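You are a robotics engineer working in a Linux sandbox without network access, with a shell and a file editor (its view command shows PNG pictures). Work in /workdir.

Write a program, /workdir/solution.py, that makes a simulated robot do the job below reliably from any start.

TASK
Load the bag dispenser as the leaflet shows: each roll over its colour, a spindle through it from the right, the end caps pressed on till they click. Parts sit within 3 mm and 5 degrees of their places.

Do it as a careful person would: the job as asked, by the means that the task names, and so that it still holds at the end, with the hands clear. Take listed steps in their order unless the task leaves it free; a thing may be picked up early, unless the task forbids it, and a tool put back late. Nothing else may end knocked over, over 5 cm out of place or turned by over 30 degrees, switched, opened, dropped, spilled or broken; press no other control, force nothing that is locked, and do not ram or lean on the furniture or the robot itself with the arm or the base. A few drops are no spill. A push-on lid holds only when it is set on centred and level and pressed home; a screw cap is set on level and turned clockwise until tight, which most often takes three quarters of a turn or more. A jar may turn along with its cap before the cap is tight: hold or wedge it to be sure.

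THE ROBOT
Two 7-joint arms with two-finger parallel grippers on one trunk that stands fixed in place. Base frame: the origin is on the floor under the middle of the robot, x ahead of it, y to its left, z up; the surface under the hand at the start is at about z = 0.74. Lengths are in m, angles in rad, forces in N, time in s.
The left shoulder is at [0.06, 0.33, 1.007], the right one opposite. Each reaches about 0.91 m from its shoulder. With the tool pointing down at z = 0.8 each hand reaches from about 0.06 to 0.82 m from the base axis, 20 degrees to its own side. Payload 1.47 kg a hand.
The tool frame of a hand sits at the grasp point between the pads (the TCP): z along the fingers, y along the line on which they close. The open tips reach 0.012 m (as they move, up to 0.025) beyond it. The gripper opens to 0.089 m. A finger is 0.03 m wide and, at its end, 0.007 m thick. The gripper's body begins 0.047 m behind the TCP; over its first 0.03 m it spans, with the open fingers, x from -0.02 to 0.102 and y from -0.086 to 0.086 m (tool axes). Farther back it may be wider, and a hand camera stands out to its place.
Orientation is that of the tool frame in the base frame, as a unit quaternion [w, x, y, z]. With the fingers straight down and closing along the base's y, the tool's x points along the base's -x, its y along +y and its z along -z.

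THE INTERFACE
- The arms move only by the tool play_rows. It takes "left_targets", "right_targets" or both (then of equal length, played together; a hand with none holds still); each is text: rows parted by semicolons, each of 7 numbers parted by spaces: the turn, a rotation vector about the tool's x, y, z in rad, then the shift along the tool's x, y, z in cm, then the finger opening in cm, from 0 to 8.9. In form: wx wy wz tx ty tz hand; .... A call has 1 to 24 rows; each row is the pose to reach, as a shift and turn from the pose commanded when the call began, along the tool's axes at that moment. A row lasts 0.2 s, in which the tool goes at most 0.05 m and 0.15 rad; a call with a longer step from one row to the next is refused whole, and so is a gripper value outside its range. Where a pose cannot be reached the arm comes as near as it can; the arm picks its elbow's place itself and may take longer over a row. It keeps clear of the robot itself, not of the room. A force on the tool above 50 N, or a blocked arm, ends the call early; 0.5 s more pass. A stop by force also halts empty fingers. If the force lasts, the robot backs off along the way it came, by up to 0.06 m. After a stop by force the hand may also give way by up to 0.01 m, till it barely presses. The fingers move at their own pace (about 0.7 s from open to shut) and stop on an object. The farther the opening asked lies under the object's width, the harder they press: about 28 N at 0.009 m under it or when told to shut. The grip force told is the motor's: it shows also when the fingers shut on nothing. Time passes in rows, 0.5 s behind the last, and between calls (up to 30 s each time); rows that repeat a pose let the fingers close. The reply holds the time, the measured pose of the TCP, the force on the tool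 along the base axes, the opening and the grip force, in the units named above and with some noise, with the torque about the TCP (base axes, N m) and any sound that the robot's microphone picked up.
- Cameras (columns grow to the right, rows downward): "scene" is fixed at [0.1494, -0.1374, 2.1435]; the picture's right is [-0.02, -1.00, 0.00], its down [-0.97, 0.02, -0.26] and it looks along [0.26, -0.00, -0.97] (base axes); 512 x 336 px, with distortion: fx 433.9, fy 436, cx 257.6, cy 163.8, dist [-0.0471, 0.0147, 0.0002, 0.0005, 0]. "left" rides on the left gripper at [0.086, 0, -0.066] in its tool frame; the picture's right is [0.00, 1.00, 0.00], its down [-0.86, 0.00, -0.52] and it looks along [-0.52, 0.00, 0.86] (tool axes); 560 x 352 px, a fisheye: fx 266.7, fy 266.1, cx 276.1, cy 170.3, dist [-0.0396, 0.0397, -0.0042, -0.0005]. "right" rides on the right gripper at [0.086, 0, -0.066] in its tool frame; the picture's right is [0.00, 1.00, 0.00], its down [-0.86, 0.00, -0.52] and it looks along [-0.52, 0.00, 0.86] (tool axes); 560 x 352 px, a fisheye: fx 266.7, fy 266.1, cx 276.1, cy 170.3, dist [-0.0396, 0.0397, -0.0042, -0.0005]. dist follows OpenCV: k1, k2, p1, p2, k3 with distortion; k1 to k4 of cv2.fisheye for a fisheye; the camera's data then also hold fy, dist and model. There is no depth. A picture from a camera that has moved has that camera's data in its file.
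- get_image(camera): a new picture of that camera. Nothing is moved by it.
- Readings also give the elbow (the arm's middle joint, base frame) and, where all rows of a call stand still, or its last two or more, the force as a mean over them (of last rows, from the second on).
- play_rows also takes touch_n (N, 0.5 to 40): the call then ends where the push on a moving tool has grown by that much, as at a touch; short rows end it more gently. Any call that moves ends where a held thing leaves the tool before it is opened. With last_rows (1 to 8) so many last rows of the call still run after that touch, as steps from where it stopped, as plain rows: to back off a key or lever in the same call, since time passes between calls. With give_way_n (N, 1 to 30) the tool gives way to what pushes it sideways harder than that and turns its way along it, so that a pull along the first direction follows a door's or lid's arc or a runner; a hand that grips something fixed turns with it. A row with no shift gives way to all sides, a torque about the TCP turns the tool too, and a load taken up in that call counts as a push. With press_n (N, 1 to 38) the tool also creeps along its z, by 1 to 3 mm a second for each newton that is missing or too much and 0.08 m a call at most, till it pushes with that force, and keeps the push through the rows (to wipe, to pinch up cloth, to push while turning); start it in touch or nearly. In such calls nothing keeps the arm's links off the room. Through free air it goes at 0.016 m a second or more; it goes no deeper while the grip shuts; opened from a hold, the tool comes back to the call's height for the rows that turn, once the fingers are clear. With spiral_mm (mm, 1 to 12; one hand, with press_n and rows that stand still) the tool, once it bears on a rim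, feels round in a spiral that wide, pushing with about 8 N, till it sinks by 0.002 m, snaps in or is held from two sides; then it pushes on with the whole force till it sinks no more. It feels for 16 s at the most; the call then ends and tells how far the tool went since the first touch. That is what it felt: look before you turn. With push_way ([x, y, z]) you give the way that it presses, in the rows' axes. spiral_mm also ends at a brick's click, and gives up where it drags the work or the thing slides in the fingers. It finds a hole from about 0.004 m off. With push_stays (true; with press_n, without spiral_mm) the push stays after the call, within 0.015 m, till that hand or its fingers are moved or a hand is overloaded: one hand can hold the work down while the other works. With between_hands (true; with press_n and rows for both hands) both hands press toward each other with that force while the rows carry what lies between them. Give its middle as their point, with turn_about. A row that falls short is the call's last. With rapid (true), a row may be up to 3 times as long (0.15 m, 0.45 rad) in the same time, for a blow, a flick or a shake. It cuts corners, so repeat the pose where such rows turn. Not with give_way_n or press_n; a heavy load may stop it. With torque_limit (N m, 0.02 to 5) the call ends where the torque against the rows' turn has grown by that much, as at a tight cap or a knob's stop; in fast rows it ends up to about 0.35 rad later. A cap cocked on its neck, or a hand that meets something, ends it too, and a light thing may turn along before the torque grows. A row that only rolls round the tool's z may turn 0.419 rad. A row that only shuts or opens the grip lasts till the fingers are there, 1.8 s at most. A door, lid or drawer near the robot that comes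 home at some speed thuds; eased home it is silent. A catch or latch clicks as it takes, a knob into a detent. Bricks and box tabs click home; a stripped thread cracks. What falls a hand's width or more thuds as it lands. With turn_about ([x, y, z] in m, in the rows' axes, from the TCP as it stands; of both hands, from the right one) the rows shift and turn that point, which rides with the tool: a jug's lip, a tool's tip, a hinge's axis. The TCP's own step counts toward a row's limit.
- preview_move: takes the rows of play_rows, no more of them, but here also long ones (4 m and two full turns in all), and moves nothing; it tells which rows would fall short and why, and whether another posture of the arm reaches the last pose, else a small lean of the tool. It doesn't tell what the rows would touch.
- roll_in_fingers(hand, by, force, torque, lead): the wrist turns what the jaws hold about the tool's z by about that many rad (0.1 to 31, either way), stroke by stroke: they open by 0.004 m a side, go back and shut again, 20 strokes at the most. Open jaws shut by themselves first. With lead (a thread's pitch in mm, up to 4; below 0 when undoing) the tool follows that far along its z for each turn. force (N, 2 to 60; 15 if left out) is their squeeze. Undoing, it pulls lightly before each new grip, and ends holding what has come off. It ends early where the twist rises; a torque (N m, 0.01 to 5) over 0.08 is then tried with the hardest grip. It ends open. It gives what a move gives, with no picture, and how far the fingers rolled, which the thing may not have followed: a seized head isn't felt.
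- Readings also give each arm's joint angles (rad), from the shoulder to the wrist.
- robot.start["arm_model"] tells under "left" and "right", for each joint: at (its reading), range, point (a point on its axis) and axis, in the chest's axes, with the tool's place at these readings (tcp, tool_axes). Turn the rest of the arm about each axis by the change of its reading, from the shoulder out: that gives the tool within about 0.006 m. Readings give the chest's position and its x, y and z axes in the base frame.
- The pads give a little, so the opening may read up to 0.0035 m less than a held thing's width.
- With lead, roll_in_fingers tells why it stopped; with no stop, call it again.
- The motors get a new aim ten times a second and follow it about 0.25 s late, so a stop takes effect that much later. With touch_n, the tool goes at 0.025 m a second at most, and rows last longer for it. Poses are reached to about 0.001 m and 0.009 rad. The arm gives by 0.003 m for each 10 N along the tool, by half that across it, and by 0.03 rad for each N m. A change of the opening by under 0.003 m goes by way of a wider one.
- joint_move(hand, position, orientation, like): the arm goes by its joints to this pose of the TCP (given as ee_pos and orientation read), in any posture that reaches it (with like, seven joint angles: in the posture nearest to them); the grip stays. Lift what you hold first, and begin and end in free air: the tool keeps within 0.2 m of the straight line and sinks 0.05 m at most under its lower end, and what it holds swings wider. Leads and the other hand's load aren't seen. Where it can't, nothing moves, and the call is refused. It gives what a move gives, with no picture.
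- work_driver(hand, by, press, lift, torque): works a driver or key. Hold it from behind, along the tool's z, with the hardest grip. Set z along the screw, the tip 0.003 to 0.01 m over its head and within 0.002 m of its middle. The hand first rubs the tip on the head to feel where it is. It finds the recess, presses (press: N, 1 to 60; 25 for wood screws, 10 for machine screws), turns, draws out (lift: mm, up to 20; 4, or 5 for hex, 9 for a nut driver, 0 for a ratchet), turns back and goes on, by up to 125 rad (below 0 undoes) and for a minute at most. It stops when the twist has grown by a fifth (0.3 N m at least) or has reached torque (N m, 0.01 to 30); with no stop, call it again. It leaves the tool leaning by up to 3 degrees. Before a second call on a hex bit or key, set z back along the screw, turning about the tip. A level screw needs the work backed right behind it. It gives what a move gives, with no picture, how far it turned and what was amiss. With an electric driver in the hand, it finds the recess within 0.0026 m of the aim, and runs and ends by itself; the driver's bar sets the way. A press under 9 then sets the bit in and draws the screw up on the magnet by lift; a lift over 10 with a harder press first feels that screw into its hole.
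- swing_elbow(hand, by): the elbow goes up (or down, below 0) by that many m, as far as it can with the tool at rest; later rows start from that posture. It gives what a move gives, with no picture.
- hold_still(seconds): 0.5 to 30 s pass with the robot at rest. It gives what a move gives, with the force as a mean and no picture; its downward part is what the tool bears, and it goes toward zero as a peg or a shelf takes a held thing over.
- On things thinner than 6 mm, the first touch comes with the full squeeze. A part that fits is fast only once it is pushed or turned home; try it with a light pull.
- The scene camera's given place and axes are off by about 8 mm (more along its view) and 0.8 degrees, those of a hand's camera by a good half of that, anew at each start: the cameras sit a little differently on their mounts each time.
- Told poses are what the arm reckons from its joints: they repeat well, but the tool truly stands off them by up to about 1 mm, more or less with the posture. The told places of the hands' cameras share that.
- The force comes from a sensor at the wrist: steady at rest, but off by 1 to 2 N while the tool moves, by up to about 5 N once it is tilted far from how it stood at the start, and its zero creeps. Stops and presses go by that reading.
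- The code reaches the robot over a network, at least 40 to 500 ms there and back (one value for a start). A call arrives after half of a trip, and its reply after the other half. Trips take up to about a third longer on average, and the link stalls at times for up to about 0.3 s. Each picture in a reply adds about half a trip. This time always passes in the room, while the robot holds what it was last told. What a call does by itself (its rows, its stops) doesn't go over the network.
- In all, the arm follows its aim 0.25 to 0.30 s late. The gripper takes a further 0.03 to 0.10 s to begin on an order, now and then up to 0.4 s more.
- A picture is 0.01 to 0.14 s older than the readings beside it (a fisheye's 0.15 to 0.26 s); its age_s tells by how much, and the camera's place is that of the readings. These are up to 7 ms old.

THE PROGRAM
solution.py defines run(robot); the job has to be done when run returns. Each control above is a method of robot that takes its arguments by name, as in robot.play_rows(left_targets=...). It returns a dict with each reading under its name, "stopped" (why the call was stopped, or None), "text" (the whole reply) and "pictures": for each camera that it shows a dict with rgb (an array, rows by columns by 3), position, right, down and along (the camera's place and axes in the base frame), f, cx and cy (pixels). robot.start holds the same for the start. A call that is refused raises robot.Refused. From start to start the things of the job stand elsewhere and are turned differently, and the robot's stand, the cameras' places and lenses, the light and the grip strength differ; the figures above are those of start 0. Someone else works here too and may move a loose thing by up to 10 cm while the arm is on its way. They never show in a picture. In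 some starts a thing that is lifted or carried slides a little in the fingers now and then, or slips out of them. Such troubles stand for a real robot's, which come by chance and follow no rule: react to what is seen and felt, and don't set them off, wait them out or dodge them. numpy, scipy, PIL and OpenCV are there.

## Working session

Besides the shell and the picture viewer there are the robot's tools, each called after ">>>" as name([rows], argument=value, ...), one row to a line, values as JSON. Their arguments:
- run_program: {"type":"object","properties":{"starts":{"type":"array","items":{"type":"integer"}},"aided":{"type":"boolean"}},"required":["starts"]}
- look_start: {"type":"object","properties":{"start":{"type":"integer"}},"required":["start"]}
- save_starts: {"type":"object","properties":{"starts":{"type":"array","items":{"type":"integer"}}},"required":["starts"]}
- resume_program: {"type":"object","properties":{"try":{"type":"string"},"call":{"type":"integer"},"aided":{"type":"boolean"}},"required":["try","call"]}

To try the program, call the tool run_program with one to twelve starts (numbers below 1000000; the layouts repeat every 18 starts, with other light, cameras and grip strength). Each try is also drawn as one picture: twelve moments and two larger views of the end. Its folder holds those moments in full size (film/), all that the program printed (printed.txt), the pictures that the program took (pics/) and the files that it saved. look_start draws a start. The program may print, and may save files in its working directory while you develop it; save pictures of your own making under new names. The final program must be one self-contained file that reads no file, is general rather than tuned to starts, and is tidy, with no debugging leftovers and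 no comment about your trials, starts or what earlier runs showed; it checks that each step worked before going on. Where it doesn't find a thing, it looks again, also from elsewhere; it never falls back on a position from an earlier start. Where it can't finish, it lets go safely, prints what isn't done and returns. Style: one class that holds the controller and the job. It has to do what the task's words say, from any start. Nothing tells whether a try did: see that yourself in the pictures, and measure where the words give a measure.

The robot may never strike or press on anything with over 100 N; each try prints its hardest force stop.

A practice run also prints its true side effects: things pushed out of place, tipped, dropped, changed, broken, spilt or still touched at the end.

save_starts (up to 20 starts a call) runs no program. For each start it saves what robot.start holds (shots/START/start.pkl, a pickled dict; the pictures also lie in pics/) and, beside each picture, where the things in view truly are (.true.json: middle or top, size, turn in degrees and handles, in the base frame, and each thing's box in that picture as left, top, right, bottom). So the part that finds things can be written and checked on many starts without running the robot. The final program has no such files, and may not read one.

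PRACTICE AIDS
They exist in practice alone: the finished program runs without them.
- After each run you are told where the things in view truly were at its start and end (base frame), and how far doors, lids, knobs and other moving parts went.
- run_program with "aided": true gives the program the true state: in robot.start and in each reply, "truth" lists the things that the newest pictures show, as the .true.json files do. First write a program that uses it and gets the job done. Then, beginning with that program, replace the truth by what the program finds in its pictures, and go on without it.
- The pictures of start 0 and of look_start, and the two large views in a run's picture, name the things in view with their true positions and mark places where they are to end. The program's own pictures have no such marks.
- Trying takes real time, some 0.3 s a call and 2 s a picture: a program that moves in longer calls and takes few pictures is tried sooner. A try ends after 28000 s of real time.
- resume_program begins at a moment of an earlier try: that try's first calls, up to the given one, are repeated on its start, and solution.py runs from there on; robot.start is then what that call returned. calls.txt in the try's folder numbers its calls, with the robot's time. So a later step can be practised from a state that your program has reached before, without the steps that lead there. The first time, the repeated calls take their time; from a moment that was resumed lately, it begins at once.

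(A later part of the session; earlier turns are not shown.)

```bash
cd /workdir && cat parts/4_job.py | sed -n 1,430p
```

```text
class DispenserLoader:
    """Drives the two arms and loads the dispenser. A step that goes wrong raises RuntimeError and is tried anew."""

    def __init__(self, robot):
        self.robot = robot
        self.troubles = (RuntimeError, ValueError, cv2.error, robot.Refused)
        self.reading = robot.start
        self.heard = ''
        chest = np.array(robot.start['chest position']) * 1000
        self.hands = {name: SimpleNamespace(name=name, side=side, shoulder=chest + (60, 330 * side, 0), opening=89,
                                            mount=np.eye(4), dispenser=None, held=None, grasp=None)
                      for name, side in (('left', 1), ('right', -1))}
        for hand in self.hands.values():
            hand.aim = self.tool(hand)
        self.table, self.low_things = table_solid(), table_solid(55)
        self.dispenser = None
        self.fixtures = []
        self.colours = {}
        self.seated = {}
        self.loose = []
        self.last_place = None
        self.failed_grasps = []

    # ------------------------------------------------------------ the controller

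    def tool(self, hand):
        pose = shift(*np.array(self.reading[f'{hand.name}_ee_pos']) * 1000)
        pose[:3, :3] = Rotation.from_quat(np.roll(self.reading[f'{hand.name}_orientation'], -1)).as_matrix()
        return pose

    def other(self, hand):
        return self.hands['left' if hand.name == 'right' else 'right']

    def width(self, hand):
        return self.reading[f'{hand.name}_width'] * 1000

    def joint(self, hand, number):
        return np.degrees(self.reading[f'{hand.name}_joint angles'][number - 1])

    def force(self, hand):
        return np.array(self.reading[f'{hand.name}_ft_force'])

    def play(self, hand, poses, touch=0):
        """Takes the tool through these poses. Tells whether a touch of that many N ended the move."""
        for first in range(0, len(poses), 24):
            part = poses[first:first + 24]
            steps = [inv(hand.aim) @ pose for pose in part]
            rows = ';'.join(' '.join(f'{value:.5f}' for value in (*rotation_vector(step), *step[:3, 3] / 10,
                                                                   hand.opening / 10)) for step in steps)
            self.reading = self.robot.play_rows(**{f'{hand.name}_targets': rows}, **{'touch_n': touch} if touch else {})
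            self.heard += str(self.reading.get('heard') or '')
            stopped, tool = self.reading['stopped'], self.tool(hand)
            distance, angle = difference(tool, part[-1])
            # The arm gives by about 1 mm for each N, so a lighter push than the touch may leave it short.
            arrived = not stopped and max(distance / 6, angle / 2) < 1 + touch / 4
            # Rows count from the commanded pose, which isn't told: it is reckoned, and drawn towards the readings.
            # A stop leaves both arms commanded to where they stand.
            hand.aim = mix(part[-1], tool, 1 if not arrived else 0 if touch else 0.3)
            for other in self.hands.values() if stopped else ():
                other.aim = self.tool(other)
            self.check_grips()
            if stopped and touch and 'changed by' in stopped:
                return True
            if not arrived:
                raise RuntimeError(f'the {hand.name} hand did not get there: {stopped or "out of reach"}')
        return False

    def check_grips(self):
        for hand in self.hands.values():
            if hand.held and self.width(hand) < hand.grasp.width - 7:
                kind, hand.held = hand.held.kind, None
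                self.last_place = self.tool(hand)[:3, 3]
                raise RuntimeError(f'the {kind} slipped out of the {hand.name} hand')

    def move(self, hand, goal, step=30, touch=0):
        return self.play(hand, glide(hand.aim, goal, step=step) + [goal], touch)

    def settle(self, hand, goal):
        """Takes out what is left of the way to the goal."""
        for allowed in (0.5, 1):
            distance, angle = difference(self.tool(hand), goal)
            if distance > allowed or angle > allowed / 2.5:
                self.move(hand, goal)

    def ease_off(self, hand):
        """Takes away the push that is left where the arm has given."""
        if difference(self.tool(hand), hand.aim)[0] > 2:
            self.move(hand, self.tool(hand))

    def set_fingers(self, hand, opening):
        hand.opening = opening
        self.play(hand, [hand.aim] * 2)

    def obstacles(self, hand, but=None):
        """What the hand has to keep clear of. Each arm reckons the dispenser's place a little differently."""
        fixtures = self.fixtures if hand.dispenser is None else dispenser_solids(hand.dispenser) + self.fixtures[-1:]
        parts = [part for part in [*self.seated.values(), *self.loose] if part is not but]
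        return [self.table] + fixtures + [solid for part in parts for solid in part_solids(part, 1)]

    def bulk(self, hand):
        """Points on the hand and on what it holds, in the tool's frame."""
        if not hand.held:
            return hand_points(hand.opening)
        load = part_solids(make_part(hand.held.kind, None, hand.grasp.grip))
        return np.vstack([hand_points(hand.grasp.width)] + [skin(solid, 12) for solid in load])

    def route(self, hand, goal):
        """Poses that lead up, across and down to the goal, as low and as direct as is safe; None if none do."""
        start, points = hand.aim, self.bulk(hand)
        solids = [self.low_things] + self.obstacles(hand)
        x, y, z, w = Rotation.from_matrix(goal[:3, :3] @ start[:3, :3].T).as_quat()
        spin = np.degrees(2 * np.arctan2(z, w))
        spin += 360 * round((hand.side * (posture(hand, goal)[1] - self.joint(hand, 7)) - spin) / 360)
        inward = unit((hand.shoulder - (start[:3, 3] + goal[:3, 3]) / 2) * (1, 0.3, 0))
        options = itertools.product(range(TABLE_Z + 80, TABLE_Z + 400, 20), (0, 60, 120, 200))
        fallback = (-np.inf, None)
        for height, detour in sorted(options, key=lambda option: option[0] + 0.6 * option[1]):
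            first, last = (shift(z=max(0, height - pose[2, 3])) @ pose for pose in (start, goal))
            across = glide(first, last, spin, step=min(40, norm(last[:3, 3] - first[:3, 3]) / (1 + detour / 12) + 1))
            bulges = np.sin(np.linspace(0, np.pi, len(across) + 1)[1:]) * detour
            across = [first] + connect([first] + [shift(*inward * bulge) @ pose for pose, bulge in zip(across, bulges)])
            margin = 640 - max(posture(hand, pose)[0] for pose in across[1:] or [last])
            for pose in across:
                if margin > fallback[0]:
                    margin = min(margin, clearance(apply(pose, points), solids) - 12)
            if margin > fallback[0]:
                fallback = margin, across
            if margin >= 0:
                break
        margin, across = fallback
        if margin > -9 and hand.held and hand.held.kind == 'roll':
            across = self.keep_low(hand, across)
        return connect([start, *across, goal]) + [goal] if margin > -9 else None

    def keep_low(self, hand, way):
        """Sinks the first part of a way as far as is safe, so that a roll which slips doesn't fall far."""
        unseen_rolls = len(SLOTS) - sum(part.kind == 'roll' for part in [hand.held, *self.seated.values(), *self.loose])
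        solids = [self.low_things if unseen_rolls else table_solid(30)] + self.obstacles(hand)
        points, sink, low = self.bulk(hand), way[0][2, 3] - hand.aim[2, 3], []
        for leg in zip(way, way[1:]):
            while sink > 0 and min(clearance(apply(shift(z=-sink) @ pose, points), solids) for pose in leg) < 12:
                sink = max(0, sink - 5)
            low += [shift(z=-sink) @ pose for pose in leg]
        return low

    def travel(self, hand, goal, opening=None, aside=True):
        """Goes through free air to the goal, once the other hand is out of the way."""
        if hand.held:
            self.draw_out(hand)
        if 57 < abs(self.joint(hand, 3)) < 95:
            self.reading = self.robot.swing_elbow(hand=hand.name, by=0.2)
        if aside:
            self.park(self.other(hand))
            for each in self.hands.values():
                self.unwind(each)
        hand.opening = hand.opening if opening is None else opening
        poses = self.route(hand, goal)
        if poses is None:
            in_the_open = shift(*(440, 120 * hand.side, TABLE_Z + 220) - goal[:3, 3]) @ goal
            self.play(hand, self.route(hand, in_the_open) or [])
            poses = self.route(hand, goal)
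        if poses is None:
            raise RuntimeError(f'there is no clear way for the {hand.name} hand')
        self.play(hand, poses)

    def parking_pose(self, hand):
        poses = [shift(380, 510 * hand.side, TABLE_Z + 260) @ tool_turn(heading, 0) for heading in range(0, 360, 15)]
        return min(poses, key=lambda pose: self.effort(hand, pose))

    def park(self, hand):
        goal = self.parking_pose(hand)
        if difference(self.tool(hand), goal)[0] > 20:
            self.travel(hand, goal, aside=False)

    def unwind(self, hand):
        """Takes an arm whose shoulder has come far round aside, and there back to its usual posture."""
        if abs(self.joint(hand, 1)) < 125 and abs(self.joint(hand, 3)) < 95:
            return
        try:
            self.park(hand)
        finally:
            if self.tool(hand)[2, 3] > TABLE_Z + 160:
                goal = self.parking_pose(hand)
                with contextlib.suppress(self.robot.Refused):
                    self.reading = self.robot.joint_move(
                        hand=hand.name, position=(goal[:3, 3] / 1000).tolist(),
                        orientation=np.roll(Rotation.from_matrix(goal[:3, :3]).as_quat(), 1).tolist(),
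                        like=np.radians([*USUAL_POSTURE, posture(hand, goal)[1]]).tolist())
                hand.aim = self.tool(hand)

    def effort(self, hand, pose, cheap_turn=120):
        """The strain, with a cost for folding the arm tightly and for turning the wrist."""
        stretch, roll = posture(hand, pose)
        return strain(hand, pose) + (max(0, 320 - stretch) / 40) ** 2 + abs(roll - self.joint(hand, 7)) / cheap_turn

    # ------------------------------------------------------------ looking

    def look(self, hand):
        picture = self.robot.get_image(camera=hand.name)['pictures'][hand.name]
        return make_view(picture, hand.mount, self.tool(hand), self.width(hand))

    def look_at(self, hand, target, distance, others=(), axis=None):
        """A view of the target, from another side than the other views, and along the axis if one is given.
        The other hand takes it where this one can't."""
        solids = [self.low_things] + self.obstacles(hand)
        options = []
        for user, heading, lean, swing in itertools.product(self.hands.values(), range(0, 360, 15), (-15, 0, 15),
                                                            (0, 15, 30)):
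            pose = looking_pose(user, target, heading, lean, distance, 25, swing)
            cost = self.effort(user, pose) + (abs(lean) + swing) / 40 + 6 * (user is not hand) + 12 * bool(user.held)
            if np.isfinite(cost):
                eye = apply(pose, CAMERA_IN_TOOL)
                sight = unit(target - eye)
                cost += 10 * hidden(eye, target + np.vstack([np.eye(3), -np.eye(3)[:2]]) * 12, self.fixtures).mean()
                cost += sum(max(0, sight @ unit(target - view.pose[:3, 3]) - 0.78) * 25 for view in others)
                cost += 0 if axis is None else max(0, 0.62 - abs(sight @ axis)) * 30
                options.append((cost, user, pose))
        for _, user, pose in sorted(options, key=lambda option: option[0]):
            if clearance(apply(pose, self.bulk(user) if user.held else hand_points(89)), solids) > 12:
                self.travel(user, pose, None if user.held else 89)
                return self.look(user)
        return None

    def find_dispenser(self):
        """Finds the dispenser by the three labels on its floor, first from where the hands stand."""
        at_start = (make_view(self.robot.start['pictures'][name], np.eye(4), self.tool(hand), self.width(hand))
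                    for name, hand in self.hands.items())
        elsewhere = (self.look_at(self.hands['left' if y > 0 else 'right'], np.array([x, y, TABLE_Z]), 460)
                     for x in (520, 620) for y in (-100, 100, -300, 300))
        for view in filter(None, itertools.chain(at_start, elsewhere)):
            for pose in likely_poses([view], 'dispenser', 'label', np.array([550, 0]), 450, [LABEL_Z], 0.45)[:2]:
                dispenser = make_part('dispenser', 'label', shift(z=-LABEL_Z) @ pose)
                fit_edges(dispenser, [view], [], (10, 10, 8, 0, 0, 3), (6, 4, 2, 1))
                middles = apply(dispenser.pose, [(slot, y, LABEL_Z) for slot in SLOTS for y in (-30, 0, 30)])
                colours = {slot: self.label_colour(view, dispenser.pose, slot) for slot in SLOTS}
                if dispenser.quality > 0.9 and visible(view, middles, []).all() and len(set(colours.values())) == 3:
                    dispenser.pose[2, 3] = TABLE_Z
                    self.dispenser, self.colours = dispenser.pose, colours
                    return
        raise RuntimeError('the dispenser was not found')

    @staticmethod
    def label_colour(view, dispenser, slot):
        pixels = project(view, apply(dispenser, [(slot + x, y, LABEL_Z) for x in (-15, 15) for y in range(-30, 31, 5)]))
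        red, green, blue = (np.median(sample(view.rgb[..., k], pixels)) for k in range(3))
        return 'black' if max(green, blue) < 1.25 * red else 'green' if green > blue else 'blue'

    def calibrate(self, hand):
        """Views the labels from all round, which gives the camera's true mount and the dispenser's exact place."""
        views = []
        out = self.dispenser[:3, 3] - hand.shoulder
        for x, z, around, lean, distance, off_axis in (
                (150, 60, 38, 10, 440, 33), (150, 60, 60, 10, 440, 33), (0, 0, 120, -15, 240, 15),
                (0, 0, 180, -25, 255, 35), (0, 0, 240, 0, 235, 12), (0, 0, 295, 0, 215, 10)):
            heading = np.degrees(np.arctan2(out[1], out[0])) + hand.side * around
            for swing in (0, 8, 16, 24):
                pose = looking_pose(hand, apply(self.dispenser, (x, 0, z)), heading, lean, distance, off_axis, swing)
                if strain(hand, pose) < 3.5 and clearance(apply(pose, self.bulk(hand)), self.obstacles(hand)) > 12:
                    self.travel(hand, pose)
                    views.append(self.look(hand))
                    break
        if len(views) < 3:
            raise RuntimeError(f'the {hand.name} hand cannot see the dispenser from enough sides')
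        on_average = likely_poses(views, 'dispenser', 'label', self.dispenser[:2, 3], 45, [LABEL_Z], -1)[0]
        dispenser = make_part('dispenser', 'label', shift(z=-LABEL_Z) @ on_average)
        correction = fit_edges(dispenser, views, dispenser_solids(dispenser.pose), (10, 10, 0.3, 0, 0, 3),
                               (26, 18, 12, 9, 6, 4, 2, 1, 1, 1), (6, 6, 6, 0.6, 0.6, 0.6))
        if dispenser.quality < 0.8:
            raise RuntimeError(f'the {hand.name} camera does not confirm the dispenser')
        hand.mount = hand.mount @ correction
        hand.dispenser = self.dispenser = dispenser.pose
        return views

    def survey(self):
        """Finds the dispenser, calibrates both cameras on it, and finds the leaflet that stands behind it."""
        self.find_dispenser()
        behind = box(self.dispenser @ shift(130) @ turn('y', 20), (0, 400), (-400, 400), (-200, 290))
        self.fixtures = dispenser_solids(self.dispenser) + [behind]
        leaflet = None
        for name in ('right', 'left'):
            views = self.calibrate(self.hands[name])
            leaflet = leaflet or find_leaflet(views[:2], self.dispenser)
            self.fixtures = dispenser_solids(self.dispenser) + [leaflet or behind]
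        return True

    def is_seated_there(self, position):
        return any(norm(part.pose[:3, 3] - position) < 20 for part in self.seated.values())

    def shaft_direction(self, knob, views):
        """Where the shaft leaves this knob; None if it has none and so is a cap. Close to a hole, none need be seen."""
        if abs(knob.pose[2, 0]) > 0.65 or all(('spindle', slot) in self.seated for slot in SLOTS):
            return None
        holes, inward = apply(self.dispenser, [(slot, -WALL_OUTSIDE, HOLE_Z) for slot in SLOTS]), self.dispenser[:3, 1]
        for way in holes - knob.pose[:3, 3]:
            if 0 < way @ inward < 60 and norm(np.cross(way, inward)) < 6 + way @ inward / 5:
                return unit(way + 30 * inward)
        return find_shaft(knob, views, self.fixtures, holes)

    def find_parts(self, views, centre):
        """All loose parts around the centre that these views show."""
        rolls = [find_roll(views, colour, centre, self.fixtures)
                 for slot, colour in self.colours.items() if ('roll', slot) not in self.seated]
        parts = [roll for roll in rolls if roll]
        for pose in likely_poses(views, 'octagon', 'orange', centre, 130, range(13, 100, 8), 0.58):
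            if self.is_seated_there(pose[:3, 3]) or any(norm(p.pose[:3, 3] - pose[:3, 3]) < 22 for p in parts):
                continue
            part = fit_octagon(pose[:3, 3], views, self.fixtures)
            if part.quality < 0.7:
                continue
            axis = self.shaft_direction(part, views)
            if axis is not None:
                part.pose = frame(part.pose[:3, 3], axis, part.pose[:3, 2])
                fit_part(part, views, self.fixtures, (3, 3, 3, 10, 0, 0), (2, 1, 1))
            else:
                part.kind = 'cap'
            parts.append(part)
        return [part for part in parts if not self.is_seated_there(part.pose[:3, 3])]

    def inspect(self, kind, colour, spot):
        """Looks closely at what lies at the spot; gives the part of this kind that is nearest to it."""
        hand, views, axis = self.hands[KINDS[kind].hand], [], None
        for _ in range(4):
            view = self.look_at(hand, spot, 270 if kind == 'roll' else 205, views[-2:], axis)
            if view is None:
                return None
            views.append(view)
            if len(views) < 2:
                continue
            self.loose = self.find_parts(views[-3:], spot)
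            wanted = [part for part in self.loose if (part.kind, part.colour) == (kind, colour)]
            if not wanted:
                if len(views) > 2:
                    return None
                continue
            part = min(wanted, key=lambda part: norm(part.pose[:3, 3] - spot))
            spot, axis = part.pose[:3, 3], part.pose[:3, 0]
            if kind == 'spindle' and len(views) < 3:
                axis = unit(np.cross(axis, UP))
            elif kind != 'cap':
                return part
            elif side := bore_side(part, views, self.fixtures):
                part.pose = part.pose @ turn('z', 90 - 90 * side)
                return fit_part(part, views[-3:], self.fixtures, (3, 3, 3, 5, 5, 5), (2, 1, 1))
        return None

    def sightings(self, kind, slot):
        """Yields loose parts that suit this seat, searching the table from where one is most likely to be.
        Caps by the wall come first, since they are hard to take once there is a cap over them."""
        colour = self.colour(kind, slot)
        likely = apply(self.dispenser, (slot, {'roll': 300, 'spindle': -350, 'cap': 110}[kind], 0))
        likely = likely if self.last_place is None else self.last_place * (1, 1, 0) + UP * TABLE_Z
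        spots = apply(self.dispenser, [(x, y, 0) for x in (-170, 10, 150) for y in (-520, -280, 0, 250, 500)])
        spots = [likely] + sorted(spots, key=lambda spot: norm(spot - likely))
        for spot in spots:
            view = self.look_at(self.hands[KINDS[kind].hand], spot, 370)
            if view is None:
                continue
            shape, heights = ('roll', (27, 60)) if kind == 'roll' else ('octagon', (17, 57))
            poses = likely_poses([view], shape, colour, spot, 320, heights, 0.42)
            poses.sort(key=lambda pose: norm((pose[:3, 3] - likely) @ self.dispenser[:3, :2] * (1, 3)))
            poses += propped_poses([view], colour, spot)[:1] if kind == 'roll' else []
            for place in [pose[:3, 3] for pose in poses if self.may_be(kind, colour, pose[:3, 3], view)][:4]:
                part = self.inspect(kind, colour, place)
                if part:
                    yield part

    def may_be(self, kind, colour, place, view):
        """Whether a patch of the right colour is worth a closer look."""
        if not visible(view, place[None], self.fixtures[-1:])[0]:
            return False
        sight = unit(place - view.pose[:3, 3])
        return not any(norm(np.cross(part.pose[:3, 3] - place, sight)) < 24
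                       for part in self.seated.values() if part.colour == colour)

    def measure_held(self, hand):
        """Looks how the part lies in the fingers, since it may have slid."""
        view, tool, grip = self.look(hand), self.tool(hand), hand.grasp.grip
        part = make_part(hand.held.kind, hand.held.colour, tool @ grip)
        if part.kind == 'roll':
            slides, pitches, spread = range(-9, 10, 3), (-6, 0, 6), (4, 0.7, 4, 0, 6, 0.3)
        else:
            slides, pitches, spread = (-3, 0, 3), (0,), (1.5, 0.5, 3, 0, 2 * (part.kind == 'cap'), 0)
        guesses = [inv(grip) @ shift(x, 0, z) @ grip @ turn('y', pitch)
                   for x in slides for z in range(-3, 13, 3) for pitch in pitches]
        part = fit_near(part, guesses, [view], [], spread)
        if part.quality > 0.5:
            hand.grasp.grip = inv(tool) @ part.pose

    def seat_error(self, hand, view, kind, slot):
        """How far a part is off its seat, in the dispenser's axes; infinite if the view doesn't show it there."""
        home = seat_pose(hand.dispenser, kind, slot)
        solids = self.fixtures + [solid for other in self.seated.values() for solid in part_solids(other)
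                                  if other.kind == 'roll' and norm(other.pose[:3, 3] - home[:3, 3]) > 30]
        if kind == 'roll':
            guesses, spread = [shift(x, y) for x in (-3, 0, 3) for y in (-2, 0, 2)], (3, 2, 0.25, 0, 0.2, 1)
        else:
            guesses = [shift(x) @ turn('x', spin) for x in (-9, -6, -3, 0) for spin in (-15, 0, 15)]
            spread = (3, 1, 0.25, 8, 0.2, 0.3)
        part = fit_near(make_part(kind, self.colour(kind, slot), home), guesses, [view], solids, spread)
        error = (part.pose[:3, 3] - home[:3, 3]) @ hand.dispenser[:3, :3]
        return error if part.quality > 0.6 and norm(error[::2]) < 5 else np.full(3, np.inf)

    def colour(self, kind, slot):
        return self.colours[slot] if kind == 'roll' else 'orange'

    # ------------------------------------------------------------ taking and setting down

    def seats(self, hand, kind, slot):
        """The poses in which a part may go into its seat, each with the way from where it starts."""
        home = shift(z=(HOLE_Z - AXIS_Z) * (kind == 'spindle')) @ seat_pose(hand.dispenser, kind, slot)
        way = {'roll': -55 * UP, 'spindle': (SPINDLE_TIP - 2.5) * home[:3, 0], 'cap': 25 * home[:3, 0]}[kind]
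        return [SimpleNamespace(cost=abs(tilt) / 20, pose=home @ turn('z', end) @ turn('x', tilt), way=way)
                for end in ((0, 180) if kind == 'roll' else (0,)) for tilt in (0, -10, 10, -20, 20, -30, 30, -38, 38)]

    def free_places(self, hand, kind):
        """Poses on the bare table in which a part is easy to take."""
        side = -1 if kind == 'spindle' else 1
        wish = apply(self.dispenser, (-130, 380 * side if kind == 'spindle' else 190, 0))
        view = self.look_at(hand, wish, 370)
        length = {'roll': (-85, 85), 'spindle': (-45, SPINDLE_TIP + 10), 'cap': (-45, 30)}[kind]
        footprint = np.array([(x, y, 0) for x in np.arange(*length, 8) for y in range(-52, 53, 8)])
        places = []
        for x, y in sorted(itertools.product(range(-120, 181, 20), range(-200, 201, 20)), key=norm):
            pose = shift(*wish + (x, y, 0)) @ turn('z', -90 * side)
            points = apply(pose, footprint)
            if view and len(places) < 4 and looks_bare(view, points).all() and clearance(points, self.fixtures) > 10:
                places.append(shift(z=KINDS[kind].width / 2) @ pose)
        turns = {'roll': [(0, turn('z', end) @ turn('x', tilt)) for end in (0, 180) for tilt in (0, -20, 20)],
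                 'spindle': [(0, turn('y', 3))],
                 'cap': [(abs(pitch) / 5, shift(z=3 * (pitch != 0)) @ turn('y', pitch))
```

```bash
cd /workdir && cat parts/4_job.py | sed -n 430,841p
```

```text
                 'cap': [(abs(pitch) / 5, shift(z=3 * (pitch != 0)) @ turn('y', pitch))
                         for pitch in (0, -12, 12, -25, 25)]}[kind]
        return [SimpleNamespace(cost=cost + abs(yaw) / 30, pose=place @ turn('z', yaw) @ extra, way=-50 * UP)
                for place in places for cost, extra in turns for yaw in ((0, -35, 35) if kind == 'cap' else (0,))]

    def best_goal(self, hand, grasp, goals, solids, slack=0):
        """The cheapest of the goals that the hand can reach with this grasp and leave again, and its cost."""
        shut, opened = hand_points(grasp.width), hand_points(grasp.opening)
        best, least = None, np.inf
        costs = [goal.cost + (0 if grasp.tilt is None else 35 * abs(goal.pose[2, 1] - grasp.tilt)) for goal in goals]
        for cost, goal in sorted(zip(costs, goals), key=lambda option: option[0]):
            if cost >= least:
                break
            tool = goal.pose @ inv(grasp.grip)
            before, after = shift(*-goal.way) @ tool, tool @ shift(z=-45)
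            cost += max(strain(hand, tool), strain(hand, before))
            cost += 0 if tool[2, 2] < -0.45 else np.inf
            if cost < least:
                gap = 30
                for pose, points in ((tool, shut), (tool, opened), (before, shut), (after, opened),
                                     (shift(*-goal.way / 2) @ tool, shut), (tool @ shift(z=-20), opened)):
                    gap = min(gap, clearance(apply(pose, points), solids) + slack) if gap > 0 else gap
                cost += tightness(gap)
            if cost < least:
                best, least = goal, cost
        return best, least

    def best_grasp(self, hand, part, goals, makeshift=False):
        """The cheapest grasp that is clear where the part lies and at one of the goals, and its cost."""
        around = self.obstacles(hand, but=part)
        near = around + self.supports(part)
        best, least, onward = None, np.inf, {}
        for grasp in grasps(part, makeshift):
            if grasp.cost >= least:
                break
            cost = grasp.cost + max(self.effort(hand, grasp.tool, 400), strain(hand, grasp.tool @ shift(z=-60)))
            for distance, angle in (difference(tool, grasp.tool) for tool in self.failed_grasps):
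                cost += (distance < 25) * (4 + 3 * (angle < 25))
            hold = id(grasp.grip), grasp.tilt
            if cost + onward.get(hold, 0) >= least:
                continue
            gap = clearance(apply(grasp.tool, hand_points(grasp.width)), around)
            for back in (0, 20, 40, 60):
                points = apply(grasp.tool @ shift(z=-back), hand_points(grasp.opening))
                gap = min(gap, clearance(points, near if grasp.width > 10 else around)) if gap > 0 else gap
            cost += tightness(gap)
            if cost < least and hold not in onward:
                onward[hold] = self.best_goal(hand, grasp, goals, around)[1]
            if cost < least and cost + onward[hold] < least:
                best, least = grasp, cost + onward[hold]
        return best, least

    @staticmethod
    def supports(part):
        """The part itself and what it may rest on: a board with ribs, or the posts under a shaft."""
        level = frame(part.pose[:3, 3], part.pose[:3, 0])
        if part.kind == 'roll':
            return part_solids(part) + [box(level, (-60, 60), (-70, 70), (-40, -20))] * int(abs(level[2, 0]) < 0.2)
        if part.kind == 'spindle':
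            return [box(level, (14, SPINDLE_TIP), (-14, 14), (-20, 3))]
        return []

    def take(self, hand, part, grasp):
        """Takes the part, after a last look from just above it unless the dispenser hides it from there."""
        self.last_place = part.pose[:3, 3]
        self.failed_grasps.append(grasp.tool)
        self.travel(hand, grasp.tool @ shift(z=-60), grasp.opening)
        before, turning = part.pose, 0 if part.kind == 'spindle' else 3
        view, middle = self.look(hand), before[:3, 3]
        if not self.is_seated_there(middle) and not hidden(view.pose[:3, 3], middle[None], self.fixtures)[0]:
            fit_part(part, [view], self.fixtures, (2, 2, 0.3, 0, 0, turning), (4, 2, 1, 1))
            if part.quality < 0.5 or difference(before, part.pose)[0] > 7:
                raise RuntimeError(f'the {part.kind} is no longer where it was')
        goal = part.pose @ inv(before) @ grasp.tool
        self.settle(hand, goal @ shift(z=-35))
        if self.move(hand, goal, step=10, touch=5):
            short = (inv(self.tool(hand)) @ goal)[2, 3]
            self.move(hand, self.tool(hand) @ shift(z=-1 if short < 4 else short - 60))
            if short >= 4:
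                raise RuntimeError(f'the fingers met something on the way down to the {part.kind}')
        self.set_fingers(hand, 0)
        if abs(self.width(hand) - grasp.width) > 4:
            self.set_fingers(hand, grasp.opening)
            self.move(hand, self.tool(hand) @ shift(z=-60), step=20)
            raise RuntimeError(f'the fingers did not close on the {part.kind} as they should')
        off = (inv(self.tool(hand)) @ goal)[:3, 3]
        grasp.grip = shift(off[0], 0, off[2]) @ grasp.grip
        hand.held, hand.grasp = part, grasp
        self.failed_grasps.pop()
        self.loose = [other for other in self.loose if other is not part]

    def release(self, hand):
        """Opens the fingers, at first by so little that a round part can't roll off, and draws them back."""
        hand.held = None
        self.ease_off(hand)
        self.set_fingers(hand, self.width(hand) + 2.5)
        self.set_fingers(hand, hand.grasp.opening)
        self.move(hand, self.tool(hand) @ shift(z=-60), step=20)

    def draw_out(self, hand):
        """Draws a held spindle or cap off the dispenser if it is on it, and lets it go if it is fast there.
        A cap that lay by the wall is drawn out from under the spindles' tips."""
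        kind, pose = hand.held.kind, self.tool(hand) @ hand.grasp.grip
        x, y, z = apply(inv(self.dispenser), pose[:3, 3])
        if kind == 'cap' and abs(x) < 110 and WALL_OUTSIDE < y < 120 and z < 30:
            self.move(hand, shift(*self.dispenser[:3, 1] * (120 - y) + 6 * UP) @ hand.aim, step=10)
        x, y, z = apply(inv(self.dispenser) @ pose, (SPINDLE_TIP if kind == 'spindle' else 10, 0, 0))
        depth = y + WALL_OUTSIDE if kind == 'spindle' else SPINDLE_TIP - KNOB_Y - y
        if kind != 'roll' and abs(x) < 90 and abs(z - HOLE_Z) < 15 and -4 < depth < (175 if kind == 'spindle' else 16):
            out = shift(*np.maximum(-pose[:3, 0], (-1, -1, 0)) * (depth + 16)) @ self.tool(hand)
            self.move(hand, out, step=5, touch=20)
            if difference(self.tool(hand), out)[0] > 12:
                self.release(hand)
                self.last_place = pose[:3, 3]
                raise RuntimeError(f'the {kind} is fast on the dispenser')

    def approach(self, hand, goals):
        """Brings the held part to where its way to the best goal starts, and returns that goal."""
        goal = self.best_goal(hand, hand.grasp, goals, self.obstacles(hand), slack=0.8)[0]
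        if goal is None:
            raise RuntimeError(f'the {hand.held.kind} cannot be brought to its place in this grip')
        self.travel(hand, shift(*-goal.way) @ goal.pose @ inv(hand.grasp.grip))
        return goal

    def line_up(self, hand, goal):
        """Puts the held part exactly at the start of its way, as it now lies in the fingers."""
        self.measure_held(hand)
        self.settle(hand, shift(*-goal.way) @ goal.pose @ inv(hand.grasp.grip))

    def advance(self, hand, goal, beyond, touch=0, step=5):
        """Moves the held part along its way, till a touch or to so far beyond the goal. Tells how much is left."""
        direction = unit(goal.way)
        tool = goal.pose @ inv(hand.grasp.grip)
        self.move(hand, shift(*direction * beyond) @ tool, step, touch)
        return (tool[:3, 3] - self.tool(hand)[:3, 3]) @ direction

    def set_down(self, hand, places=None):
        """Lays what the hand holds on the bare table, or else back where it was taken from."""
        places = places or self.free_places(hand, hand.held.kind)
        if self.best_goal(hand, hand.grasp, places, self.obstacles(hand), slack=0.8)[0]:
            goal = self.approach(hand, places)
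        else:
            goal = SimpleNamespace(pose=hand.grasp.tool @ hand.grasp.grip, way=60 * hand.grasp.tool[:3, 2])
            self.travel(hand, hand.grasp.tool @ shift(z=-60))
        self.advance(hand, goal, 1, touch=4)
        self.last_place = goal.pose[:3, 3]
        self.release(hand)

    def fetch(self, kind, slot, relays=3):
        """Finds a part and takes it in a grip that suits its seat, if need be after laying it somewhere better.
        Gives the hand that holds it, or None if the search was in vain."""
        own = self.hands[KINDS[kind].hand]
        both = own, self.other(own)
        for part in self.sightings(kind, slot):
            for hand in both if kind == 'roll' else (own,):
                grasp, cost = self.best_grasp(hand, part, self.seats(hand, kind, slot))
                if cost < 14:
                    self.take(hand, part, grasp)
                    return hand
            places = self.free_places(own, kind) if relays else []
            options = [(hand, *self.best_grasp(hand, part, places, makeshift=True)) for hand in both]
            hand, grasp, _ = min(options, key=lambda option: option[2])
            if grasp:
                self.take(hand, part, grasp)
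                self.set_down(hand, places)
                return self.fetch(kind, slot, relays - 1)
        return None

    # ------------------------------------------------------------ the three steps

    def seat_roll(self, hand, slot):
        goal = self.approach(hand, self.seats(hand, 'roll', slot))
        for _ in range(3):
            self.line_up(hand, goal)
            if self.advance(hand, goal, 4, touch=4, step=8) < 3.5:
                return self.bed_roll(hand)
            self.advance(hand, goal, -norm(goal.way), step=20)
        raise RuntimeError('the roll does not go down into its cradle')

    def bed_roll(self, hand):
        """Feels for the walls and the cradle's sides with the roll, and lets it go in the middle between them."""
        middle = shift(z=1.5) @ self.tool(hand)
        for direction in (hand.dispenser[:3, 1], hand.dispenser[:3, 0]):
            stops = []
            for reach in (14, -14):
                self.move(hand, middle)
                if self.move(hand, shift(*direction * reach) @ middle, step=2, touch=3):
                    stops.append((self.tool(hand)[:3, 3] - middle[:3, 3]) @ direction)
            if len(stops) == 2:
                middle = shift(*direction * np.mean(stops)) @ middle
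        self.move(hand, middle)
        self.settle(hand, middle)
        self.move(hand, shift(z=-6) @ middle, step=1, touch=8)
        self.release(hand)

    def aim_spindle(self, hand, goal):
        """Looks where the hole and the spindle's tip are, and corrects the goal and the grip by that."""
        for _ in range(8):
            hole = frame(goal.pose[:3, 3] + unit(goal.way) * (KNOB_Y - WALL_OUTSIDE), goal.way)
            low = frame(goal.pose[:3, 3] - goal.way, goal.way - 2.5 * UP, goal.pose[:3, 2])
            self.settle(hand, low @ inv(hand.grasp.grip))
            offsets = tip_and_hole(self.look(hand), self.tool(hand) @ hand.grasp.grip, hole)
            if offsets is None:
                return
            self.bend_grip(hand, offsets[0])
            if abs(hand.grasp.grip[1, 0]) * SPINDLE_TIP > 10:
                break
            if norm(offsets[0] - offsets[1]) < 2.7:
                goal.pose = shift(*offsets[1]) @ goal.pose
                return
        raise RuntimeError('the spindle\'s tip is not seen before the hole')

    def bend_grip(self, hand, tip_offset, knob_offset=0):
        """Takes the held spindle's ends to be off by this much from where they were thought to be."""
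        spindle = self.tool(hand) @ hand.grasp.grip
        axis = spindle[:3, 0] * SPINDLE_TIP + tip_offset - knob_offset
        hand.grasp.grip = inv(self.tool(hand)) @ frame(spindle[:3, 3] + knob_offset, axis, spindle[:3, 2])

    def feel_in(self, hand, goal, back, through, offset):
        """Pushes the tip, set off sideways and up by the offset, from back mm short of home to through mm short."""
        grip = hand.grasp.grip
        self.bend_grip(hand, frame((0, 0, 0), goal.way)[:3, 1:3] @ offset)
        self.settle(hand, shift(*-unit(goal.way) * back) @ goal.pose @ inv(hand.grasp.grip))
        if self.advance(hand, goal, -through, touch=5) < max(through, 0) + 4:
            return True
        self.advance(hand, goal, -back)
        hand.grasp.grip = grip
        return False

    def seat_spindle(self, hand, slot):
        goal = self.approach(hand, self.seats(hand, 'spindle', slot))
        length, direction, knob_offset = norm(goal.way), unit(goal.way), np.zeros(3)
        cross = np.array([(0, 0), (0, -1), (0, 1), (1, 0), (-1, 0)])
        for offset in [(0, 0), *cross * 2, *cross * 3.5]:
            self.line_up(hand, goal)
            self.aim_spindle(hand, goal)
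            self.bend_grip(hand, 0, knob_offset)
            free = self.force(hand)
            if not self.feel_in(hand, goal, length, length - 28, offset):
                continue
            blocked = self.advance(hand, goal, -24, touch=8, step=20) > 28
            # A shaft that bears on the first hole's rim shows that the knob is off the line of the holes.
            push = np.cross(direction, np.cross(self.force(hand) - free, direction))
            bears = norm(push) > 1.5
            tries = [] if blocked else cross[:1 if bears else 5] * 3
            if any(self.feel_in(hand, goal, 24, -3, offset) for offset in tries):
                return self.release(hand)
            self.advance(hand, goal, -length, step=20)
            knob_offset -= 1.5 * bears * unit(push)
        raise RuntimeError('the spindle does not go through')

    def back_spindle(self, slot):
        """Presses the knob against its wall with the right hand's shut fingertips, so that the spindle stays in."""
        hand = self.hands['right']
        home = seat_pose(hand.dispenser, 'spindle', slot)
        tool = home @ shift(-10) @ tool_turn(0, 12) @ shift(15.5, 0, 1 - fingertip(0))
        self.travel(hand, shift(*-22 * home[:3, 0]) @ tool, 0, aside=False)
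        if not self.move(hand, shift(*9 * home[:3, 0]) @ tool, step=5, touch=4):
            raise RuntimeError('the spindle\'s knob was not felt')
        self.press_knob(home[:3, 0])

    def press_knob(self, direction):
        hand = self.hands['right']
        self.move(hand, shift(*12 * direction) @ self.tool(hand), step=3, touch=35)

    def seat_cap(self, hand, slot):
        goal = self.approach(hand, self.seats(hand, 'cap', slot))
        backing = self.hands['right']
        try:
            self.back_spindle(slot)
            across = frame((0, 0, 0), goal.way)[:3, 1:3]
            for offset in ((0, 0), (0, -2), (0, 2), (2, 0), (-2, 0)):
                aim = SimpleNamespace(pose=shift(*across @ offset) @ goal.pose, way=goal.way)
                self.line_up(hand, aim)
                if self.press_cap(hand, aim):
                    return self.release(hand)
                self.advance(hand, aim, -norm(aim.way), step=10)
                self.press_knob(-unit(goal.way))
            raise RuntimeError('the cap does not click on')
        finally:
            self.move(backing, shift(*unit(goal.way) * 20) @ self.tool(backing))

    def press_cap(self, hand, goal):
        """Presses the cap on. Tells whether it clicked, or else is home and stands a light pull."""
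        self.heard = ''
        short = self.advance(hand, goal, 9, touch=35, step=3)
        self.ease_off(hand)
        if 'snap' in self.heard:
            return True
        pulled = shift(*-unit(goal.way) * 7) @ self.tool(hand)
        return short < 3 and self.move(hand, pulled, step=1, touch=3) and 'pop' not in self.heard

    def centre_roll(self, slot):
        """Measures a roll against the knobs and caps around it, and beds it anew till it is seen in the middle."""
        hand, views = self.hands['left'], []
        home, roll = seat_pose(hand.dispenser, 'roll', slot), self.seated['roll', slot]
        for _ in range(4):
            view = self.look_at(hand, home[:3, 3], 230, views[-1:])
            if view is None:
                break
            error = self.seat_error(hand, view, 'roll', slot)
            if np.isinf(error[0]):
                views.append(view)
                continue
            marks = [self.seat_error(hand, view, *seat) for seat in self.seated if seat[0] != 'roll']
            marks = [mark for mark in marks if np.isfinite(mark[0])]
            across, along, _ = error - (np.median(marks, 0) if marks else 0)
            if np.hypot(across, along) < 2.2:
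                return True
            roll.pose = shift(*hand.dispenser[:3, :3] @ error) @ home
            grasp = self.best_grasp(hand, roll, self.seats(hand, 'roll', slot))[0]
            if grasp is None:
                break
            self.take(hand, roll, grasp)
            try:
                self.bed_roll(hand)
            finally:
                if hand.held:
                    self.release(hand)
        return False

    def check(self, kind, slot):
        """Looks whether a part is in its seat, and pushes home a spindle that stands a little out."""
        hand = self.hands[KINDS[kind].hand]
        home = seat_pose(hand.dispenser, kind, slot)
        self.seated.pop((kind, slot), None)
        views = []
        for _ in range(3):
            view = self.look_at(hand, home[:3, 3], 210 if kind == 'roll' else 180, views[-2:])
            if view is None:
                break
            error = abs(self.seat_error(hand, view, kind, slot)[1])
            if error < (7 if kind == 'roll' else 2.7):
                self.seated[kind, slot] = make_part(kind, self.colour(kind, slot), home)
                return True
            views.append(view)
            if kind == 'spindle' and np.isfinite(error):
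                self.back_spindle(slot)
                self.move(hand, shift(*-20 * home[:3, 0]) @ self.tool(hand))
        return False

    def load(self, kind, slot):
        """Gets one part into its seat, trying anew after each mishap."""
        seat = {'roll': self.seat_roll, 'spindle': self.seat_spindle, 'cap': self.seat_cap}[kind]
        home = seat_pose(self.dispenser, kind, slot)[:3, 3]
        self.last_place, self.failed_grasps = None, []
        for _ in range(10):
            try:
                self.put_away()
                hand = self.fetch(kind, slot) or self.fetch(kind, slot)
                if hand is None:
                    print(f'No {kind} was found that can be taken.')
                    return
                seat(hand, slot)
                self.last_place = home
            except self.troubles as trouble:
                print(f'Trying again: {trouble}.')
            at_home = self.last_place is not None and norm(self.last_place - home) < 8
            if at_home and not any(hand.held for hand in self.hands.values()) and self.attempt(self.check, kind, slot):
                return

    def put_away(self):
        for hand in self.hands.values():
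            if hand.held:
                self.set_down(hand)

    def attempt(self, step, *arguments):
        """Runs a step, up to three times if it goes wrong. Gives what the step gives, or None."""
        for _ in range(3):
            try:
                return step(*arguments)
            except self.troubles as trouble:
                print(f'That did not work: {trouble}.')
        return None

    def load_all(self, kind, slots):
        """Loads the parts of one kind, then looks them all over and loads again what is missing."""
        for again, slot in itertools.product((False, True), slots):
            if again and (kind, slot) in self.seated:
                self.attempt(self.check, kind, slot)
            if (kind, slot) not in self.seated:
                self.load(kind, slot)

    def confirm(self):
        """Looks at the rolls and spindles once the caps are on. Gives the seats that are seen to be right."""
        rolls, spindles, caps = ([seat for seat in self.seated if seat[0] == kind] for kind in KINDS)
        self.attempt(self.put_away)
        return (caps + [seat for seat in rolls if self.attempt(self.centre_roll, seat[1])]
                + [seat for seat in spindles if self.attempt(self.check, *seat)])

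    def stand_clear(self, hand):
        """Lets go of what the hand still holds, once it rests on something, and takes the hand aside."""
        if hand.held:
            self.move(hand, shift(z=TABLE_Z + 15 - hand.aim[2, 3]) @ hand.aim, step=5, touch=4)
            self.release(hand)
        self.park(hand)

    def run(self):
        if self.attempt(self.survey):
            self.load_all('roll', SLOTS[::-1])
            self.load_all('spindle', [slot for slot in SLOTS if ('roll', slot) in self.seated])
            self.load_all('cap', [slot for slot in SLOTS if ('spindle', slot) in self.seated])
        done = self.confirm()
        for hand in self.hands.values():
            self.attempt(self.stand_clear, hand)
        missing = [f'{place} {kind}' for kind in KINDS for place, slot in zip(('front', 'middle', 'back'), SLOTS)
                   if (kind, slot) not in done]
        print(f'Not done, or not seen in its place: {", ".join(missing)}.' if missing else 'The dispenser is loaded.')


def run(robot):
    DispenserLoader(robot).run()
```

View /workdir/runs/028_start132/film.png

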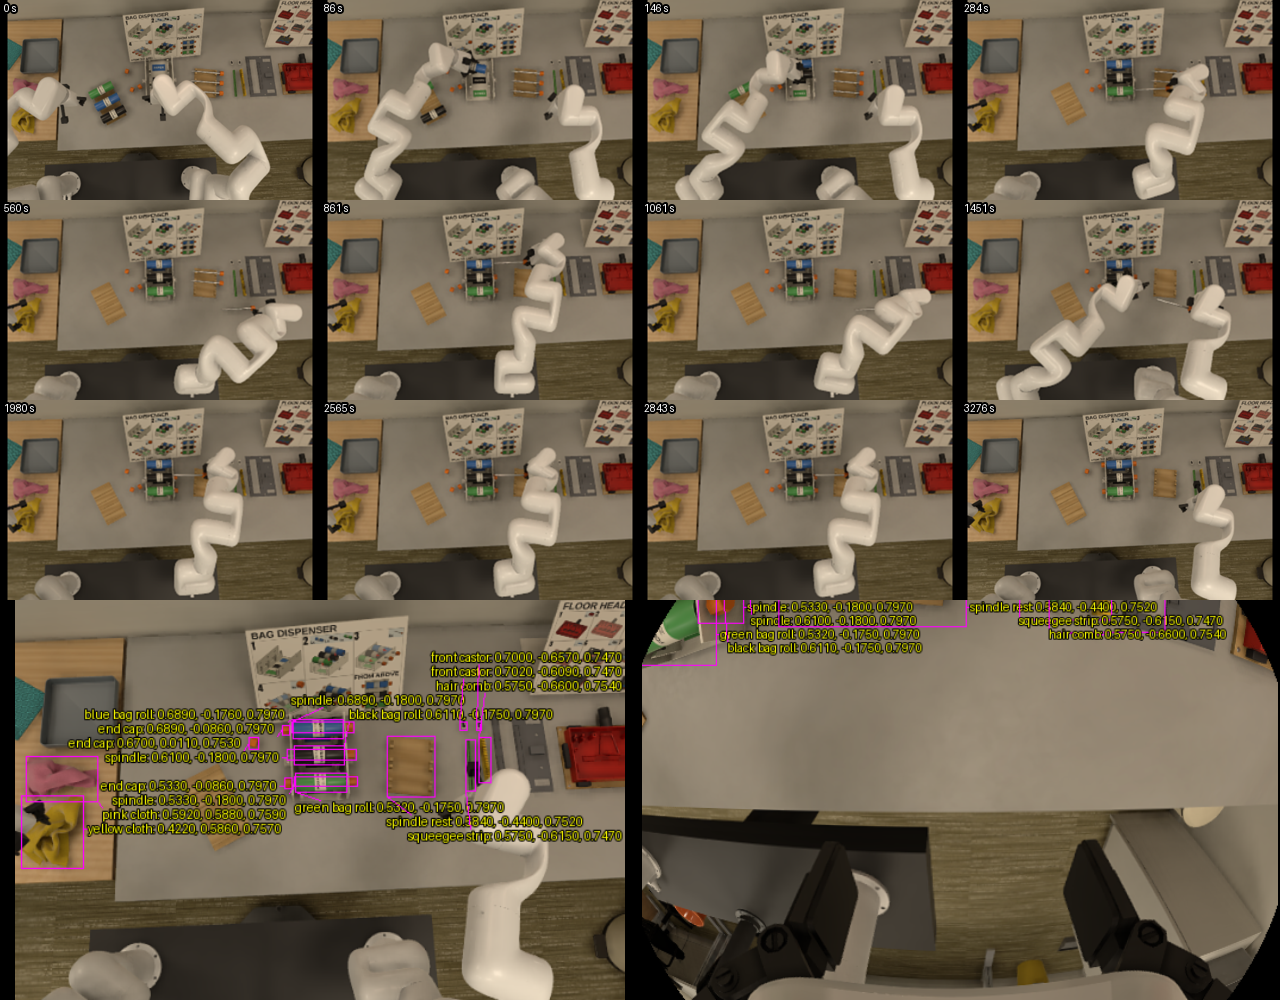

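```bash
cd /workdir && cat parts/2_vision.py | sed -n '/^def tip_and_hole/,/^def [a-su-z]/p'; ls runs/028_start132/pics | wc -l; head -c 1500 runs/028_start132/calls.txt; grep -n "get_image" runs/028_start132/calls.txt | sed -n 40,110p | cut -c1-90 | paste - - - | cut -c1-200
```

```text
def tip_and_hole(view, spindle, hole):
    """How far a held spindle's tip and the dark hole behind it are off the places where they were thought to be.

    The hole's frame lies on the wall with x pointing in. Gives None if the hole is out of sight.
    """
    steps = np.arange(-12, 12.1, 0.5)
    plane = np.stack(np.meshgrid([0], steps, steps, indexing='ij'), -1)[0]
    seen = visible(view, apply(hole, plane.reshape(-1, 3)), [])
    if seen.mean() < 0.7:
        return None
    patch = sample(view.rgb @ (0, 0.3, 0.7), project(view, apply(hole, plane))).ravel()[seen]
    eye = apply(inv(hole), view.pose[:3, 3])
    shaft = apply(inv(hole) @ spindle, [(SPINDLE_TIP - back, 0, 0) for back in range(2, 110, 6)])
    growth = eye[0] / (eye[0] - shaft[:, 0])
    shadows = (eye + (shaft - eye) * growth[:, None])[:, 1:]

    def misfit(guess):
        edge = (norm(plane[:, :, None, 1:] - shadows - guess[:2], axis=-1) - (SHAFT_RADIUS + 0.3) * growth).min(2)
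        steel = np.clip(0.5 - 2 * edge, 0, 1)
        dark = np.clip(0.5 - 2 * (norm(plane[..., 1:] - guess[2:], axis=-1) - HOLE_RADIUS), 0, 1) * (1 - steel)
        layers = np.column_stack([cv2.GaussianBlur(layer, (0, 0), 3).ravel()[seen] for layer in (
            1 - 0.85 * dark + 0.1 * steel, steel, plane[..., 2] / 12, -plane[..., 2] / 12)])
        return (nnls(layers, patch)[1] / patch.mean()) ** 2 / len(patch) + guess ** 2 @ (5e-5, 1e-5, 1e-4, 1e-4)

    start = min((np.array([y, z, 0., 0]) for y in range(-6, 7, 2) for z in range(-8, 11, 2)), key=misfit)
    best = minimize(misfit, start, method='Nelder-Mead',
                    options={'initial_simplex': start + np.eye(5, 4), 'xatol': 0.1, 'maxfev': 200}).x
    return hole[:3, 1:3] @ np.clip(best[:2], (-4, -7), (4, 9)), hole[:3, 1:3] @ np.clip(best[2:], -3.5, 3.5)


def looks_bare(view, points):
1354
1 3.7 s play_rows
2 5.8 s play_rows
3 6.1 s get_image
4 7.5 s swing_elbow
5 9.1 s play_rows
6 9.3 s get_image
7 12.6 s play_rows
8 12.8 s get_image
9 15.7 s play_rows
10 16.0 s get_image
11 17.4 s swing_elbow
12 20.6 s play_rows
13 20.9 s get_image
14 22.4 s swing_elbow
15 24.8 s play_rows
16 25.1 s get_image
17 29.0 s play_rows
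18 33.7 s play_rows
19 34.0 s get_image
20 35.9 s play_rows
21 36.1 s get_image
22 39.6 s play_rows
23 39.9 s get_image
24 42.9 s play_rows
25 43.1 s get_image
26 46.4 s play_rows
27 46.7 s get_image
28 49.6 s play_rows
29 49.9 s get_image
30 53.6 s play_rows
31 53.8 s get_image
32 56.0 s swing_elbow
33 57.8 s play_rows
34 58.0 s get_image
35 62.1 s play_rows
36 62.3 s get_image
37 74.0 s play_rows
38 74.2 s get_image
39 75.5 s play_rows
40 78.0 s play_rows
41 79.9 s play_rows
42 85.8 s play_rows
43 87.3 s play_rows
44 87.6 s get_image
45 90.1 s play_rows
46 93.8 s play_rows
47 95.0 s play_rows
48 96.7 s play_rows
49 97.9 s play_rows
50 99.6 s play_rows
51 100.8 s play_rows
52 102.5 s play_rows
53 103.7 s play_rows
54 105.3 s play_rows
55 106.5 s play_rows
56 107.7 s play_rows
57 108.8 s play_rows
58 111.0 s play_rows
59 112.2 s play_rows
60 113.4 s play_rows
61 114.7 s play_rows
62 116.3 s play_rows
63 119.5 s play_rows
64 119.7 s get_image
65 122.9 s play_rows
66 123.1 s get_image
67 125.6 s play_rows
68 125.8 s get_image
69 129.9 s play_rows
70 130.1 s get_image
71 134.5 s play_rows
72 134.7 s get_image
73 136.0 s play_rows
74 138.4 s play_rows
75 159:159 280.8 s get_image	161:161 282.6 s get_image	163:163 284.4 s get_image
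165:165 286.1 s get_image	167:167 287.9 s get_image	169:169 289.6 s get_image
170:170 290.2 s get_image	171:171 290.7 s get_image	173:173 294.0 s get_image
180:180 306.7 s get_image	182:182 309.0 s get_image	184:184 312.9 s get_image
187:187 321.0 s get_image	190:190 326.9 s get_image	196:196 336.8 s get_image
199:199 339.6 s get_image	201:201 341.4 s get_image	203:203 343.1 s get_image
205:205 344.8 s get_image	208:208 348.0 s get_image	210:210 349.7 s get_image
212:212 351.5 s get_image	214:214 353.2 s get_image	216:216 356.5 s get_image
223:223 368.8 s get_image	225:225 371.1 s get_image	227:227 374.9 s get_image
229:229 381.8 s get_image	231:231 386.5 s get_image	236:236 395.6 s get_image
239:239 398.4 s get_image	241:241 400.2 s get_image	243:243 401.9 s get_image
245:245 403.8 s get_image	247:247 405.5 s get_image	250:250 408.4 s get_image
252:252 410.2 s get_image	254:254 411.9 s get_image	256:256 415.3 s get_image
263:263 427.7 s get_image	265:265 430.0 s get_image	267:267 433.8 s get_image
269:269 440.8 s get_image	271:271 445.5 s get_image	276:276 454.3 s get_image
280:280 458.5 s get_image	282:282 460.2 s get_image	284:284 462.0 s get_image
286:286 463.9 s get_image	288:288 465.6 s get_image	290:290 467.4 s get_image
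292:292 469.1 s get_image	294:294 470.9 s get_image	296:296 474.1 s get_image
303:303 486.8 s get_image	305:305 489.1 s get_image	307:307 492.9 s get_image
310:310 500.8 s get_image	312:312 505.4 s get_image	317:317 514.5 s get_image
320:320 517.4 s get_image	322:322 519.2 s get_image	324:324 521.0 s get_image
326:326 522.8 s get_image	328:328 524.6 s get_image	330:330 526.4 s get_image
332:332 528.1 s get_image	335:335 531.1 s get_image	337:337 534.6 s get_image
344:344 547.1 s get_image	346:346 549.4 s get_image	
```

```bash
cd /workdir && cat build.sh; ls dev; cat dev/log*.py 2>/dev/null | head -80
```

```text
#!/bin/bash
# build.sh [dev [extra.py]]
cd /workdir
cat parts/1_geometry.py parts/2_vision.py parts/3_plans.py parts/4_job.py > dev/src.py
cp dev/src.py solution.py
if [ "$1" = dev ]; then cat dev/wrap.py $2 >> solution.py; fi
python -m pyflakes dev/src.py 2>/dev/null; python -c "import ast;ast.parse(open('solution.py').read())"
aims.pkl
aims.py
b2.py
b3.py
ba.py
base.py
bores.pkl
bores.py
bores_small.pkl
cam.py
capcheck.py
caps.py
dev2.py
disp.pkl
drift.py
e.py
e20.py
e21.py
e22.py
e23.py
e30.py
e31.py
e32.py
e33.py
e34.py
e35.py
e50.py
e51.py
e52.py
e53.py
e54.py
e55.py
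e56.py
ed.py
fake.py
hist.py
inject.py
inject2.py
kin.py
lib.py
moved.py
rp.py
show.py
showlog.py
sm.py
solution_021.py
src.py
t1.py
t10.py
t11.py
t12.py
t13.py
t2.py
t3.py
t30.py
t31.py
t32.py
t33.py
t34.py
t35.py
t36.py
t37.py
t38.py
t39.py
t4.py
t40.py
t41.py
t5.py
t50.py
t51.py
t52.py
t53.py
t54.py
t55.py
t56.py
t57.py
t6.py
t7.py
t8.py
t9.py
tr.py
tri.py
tv.py
vis.py
wrap.py
x.py
x0.pkl
```

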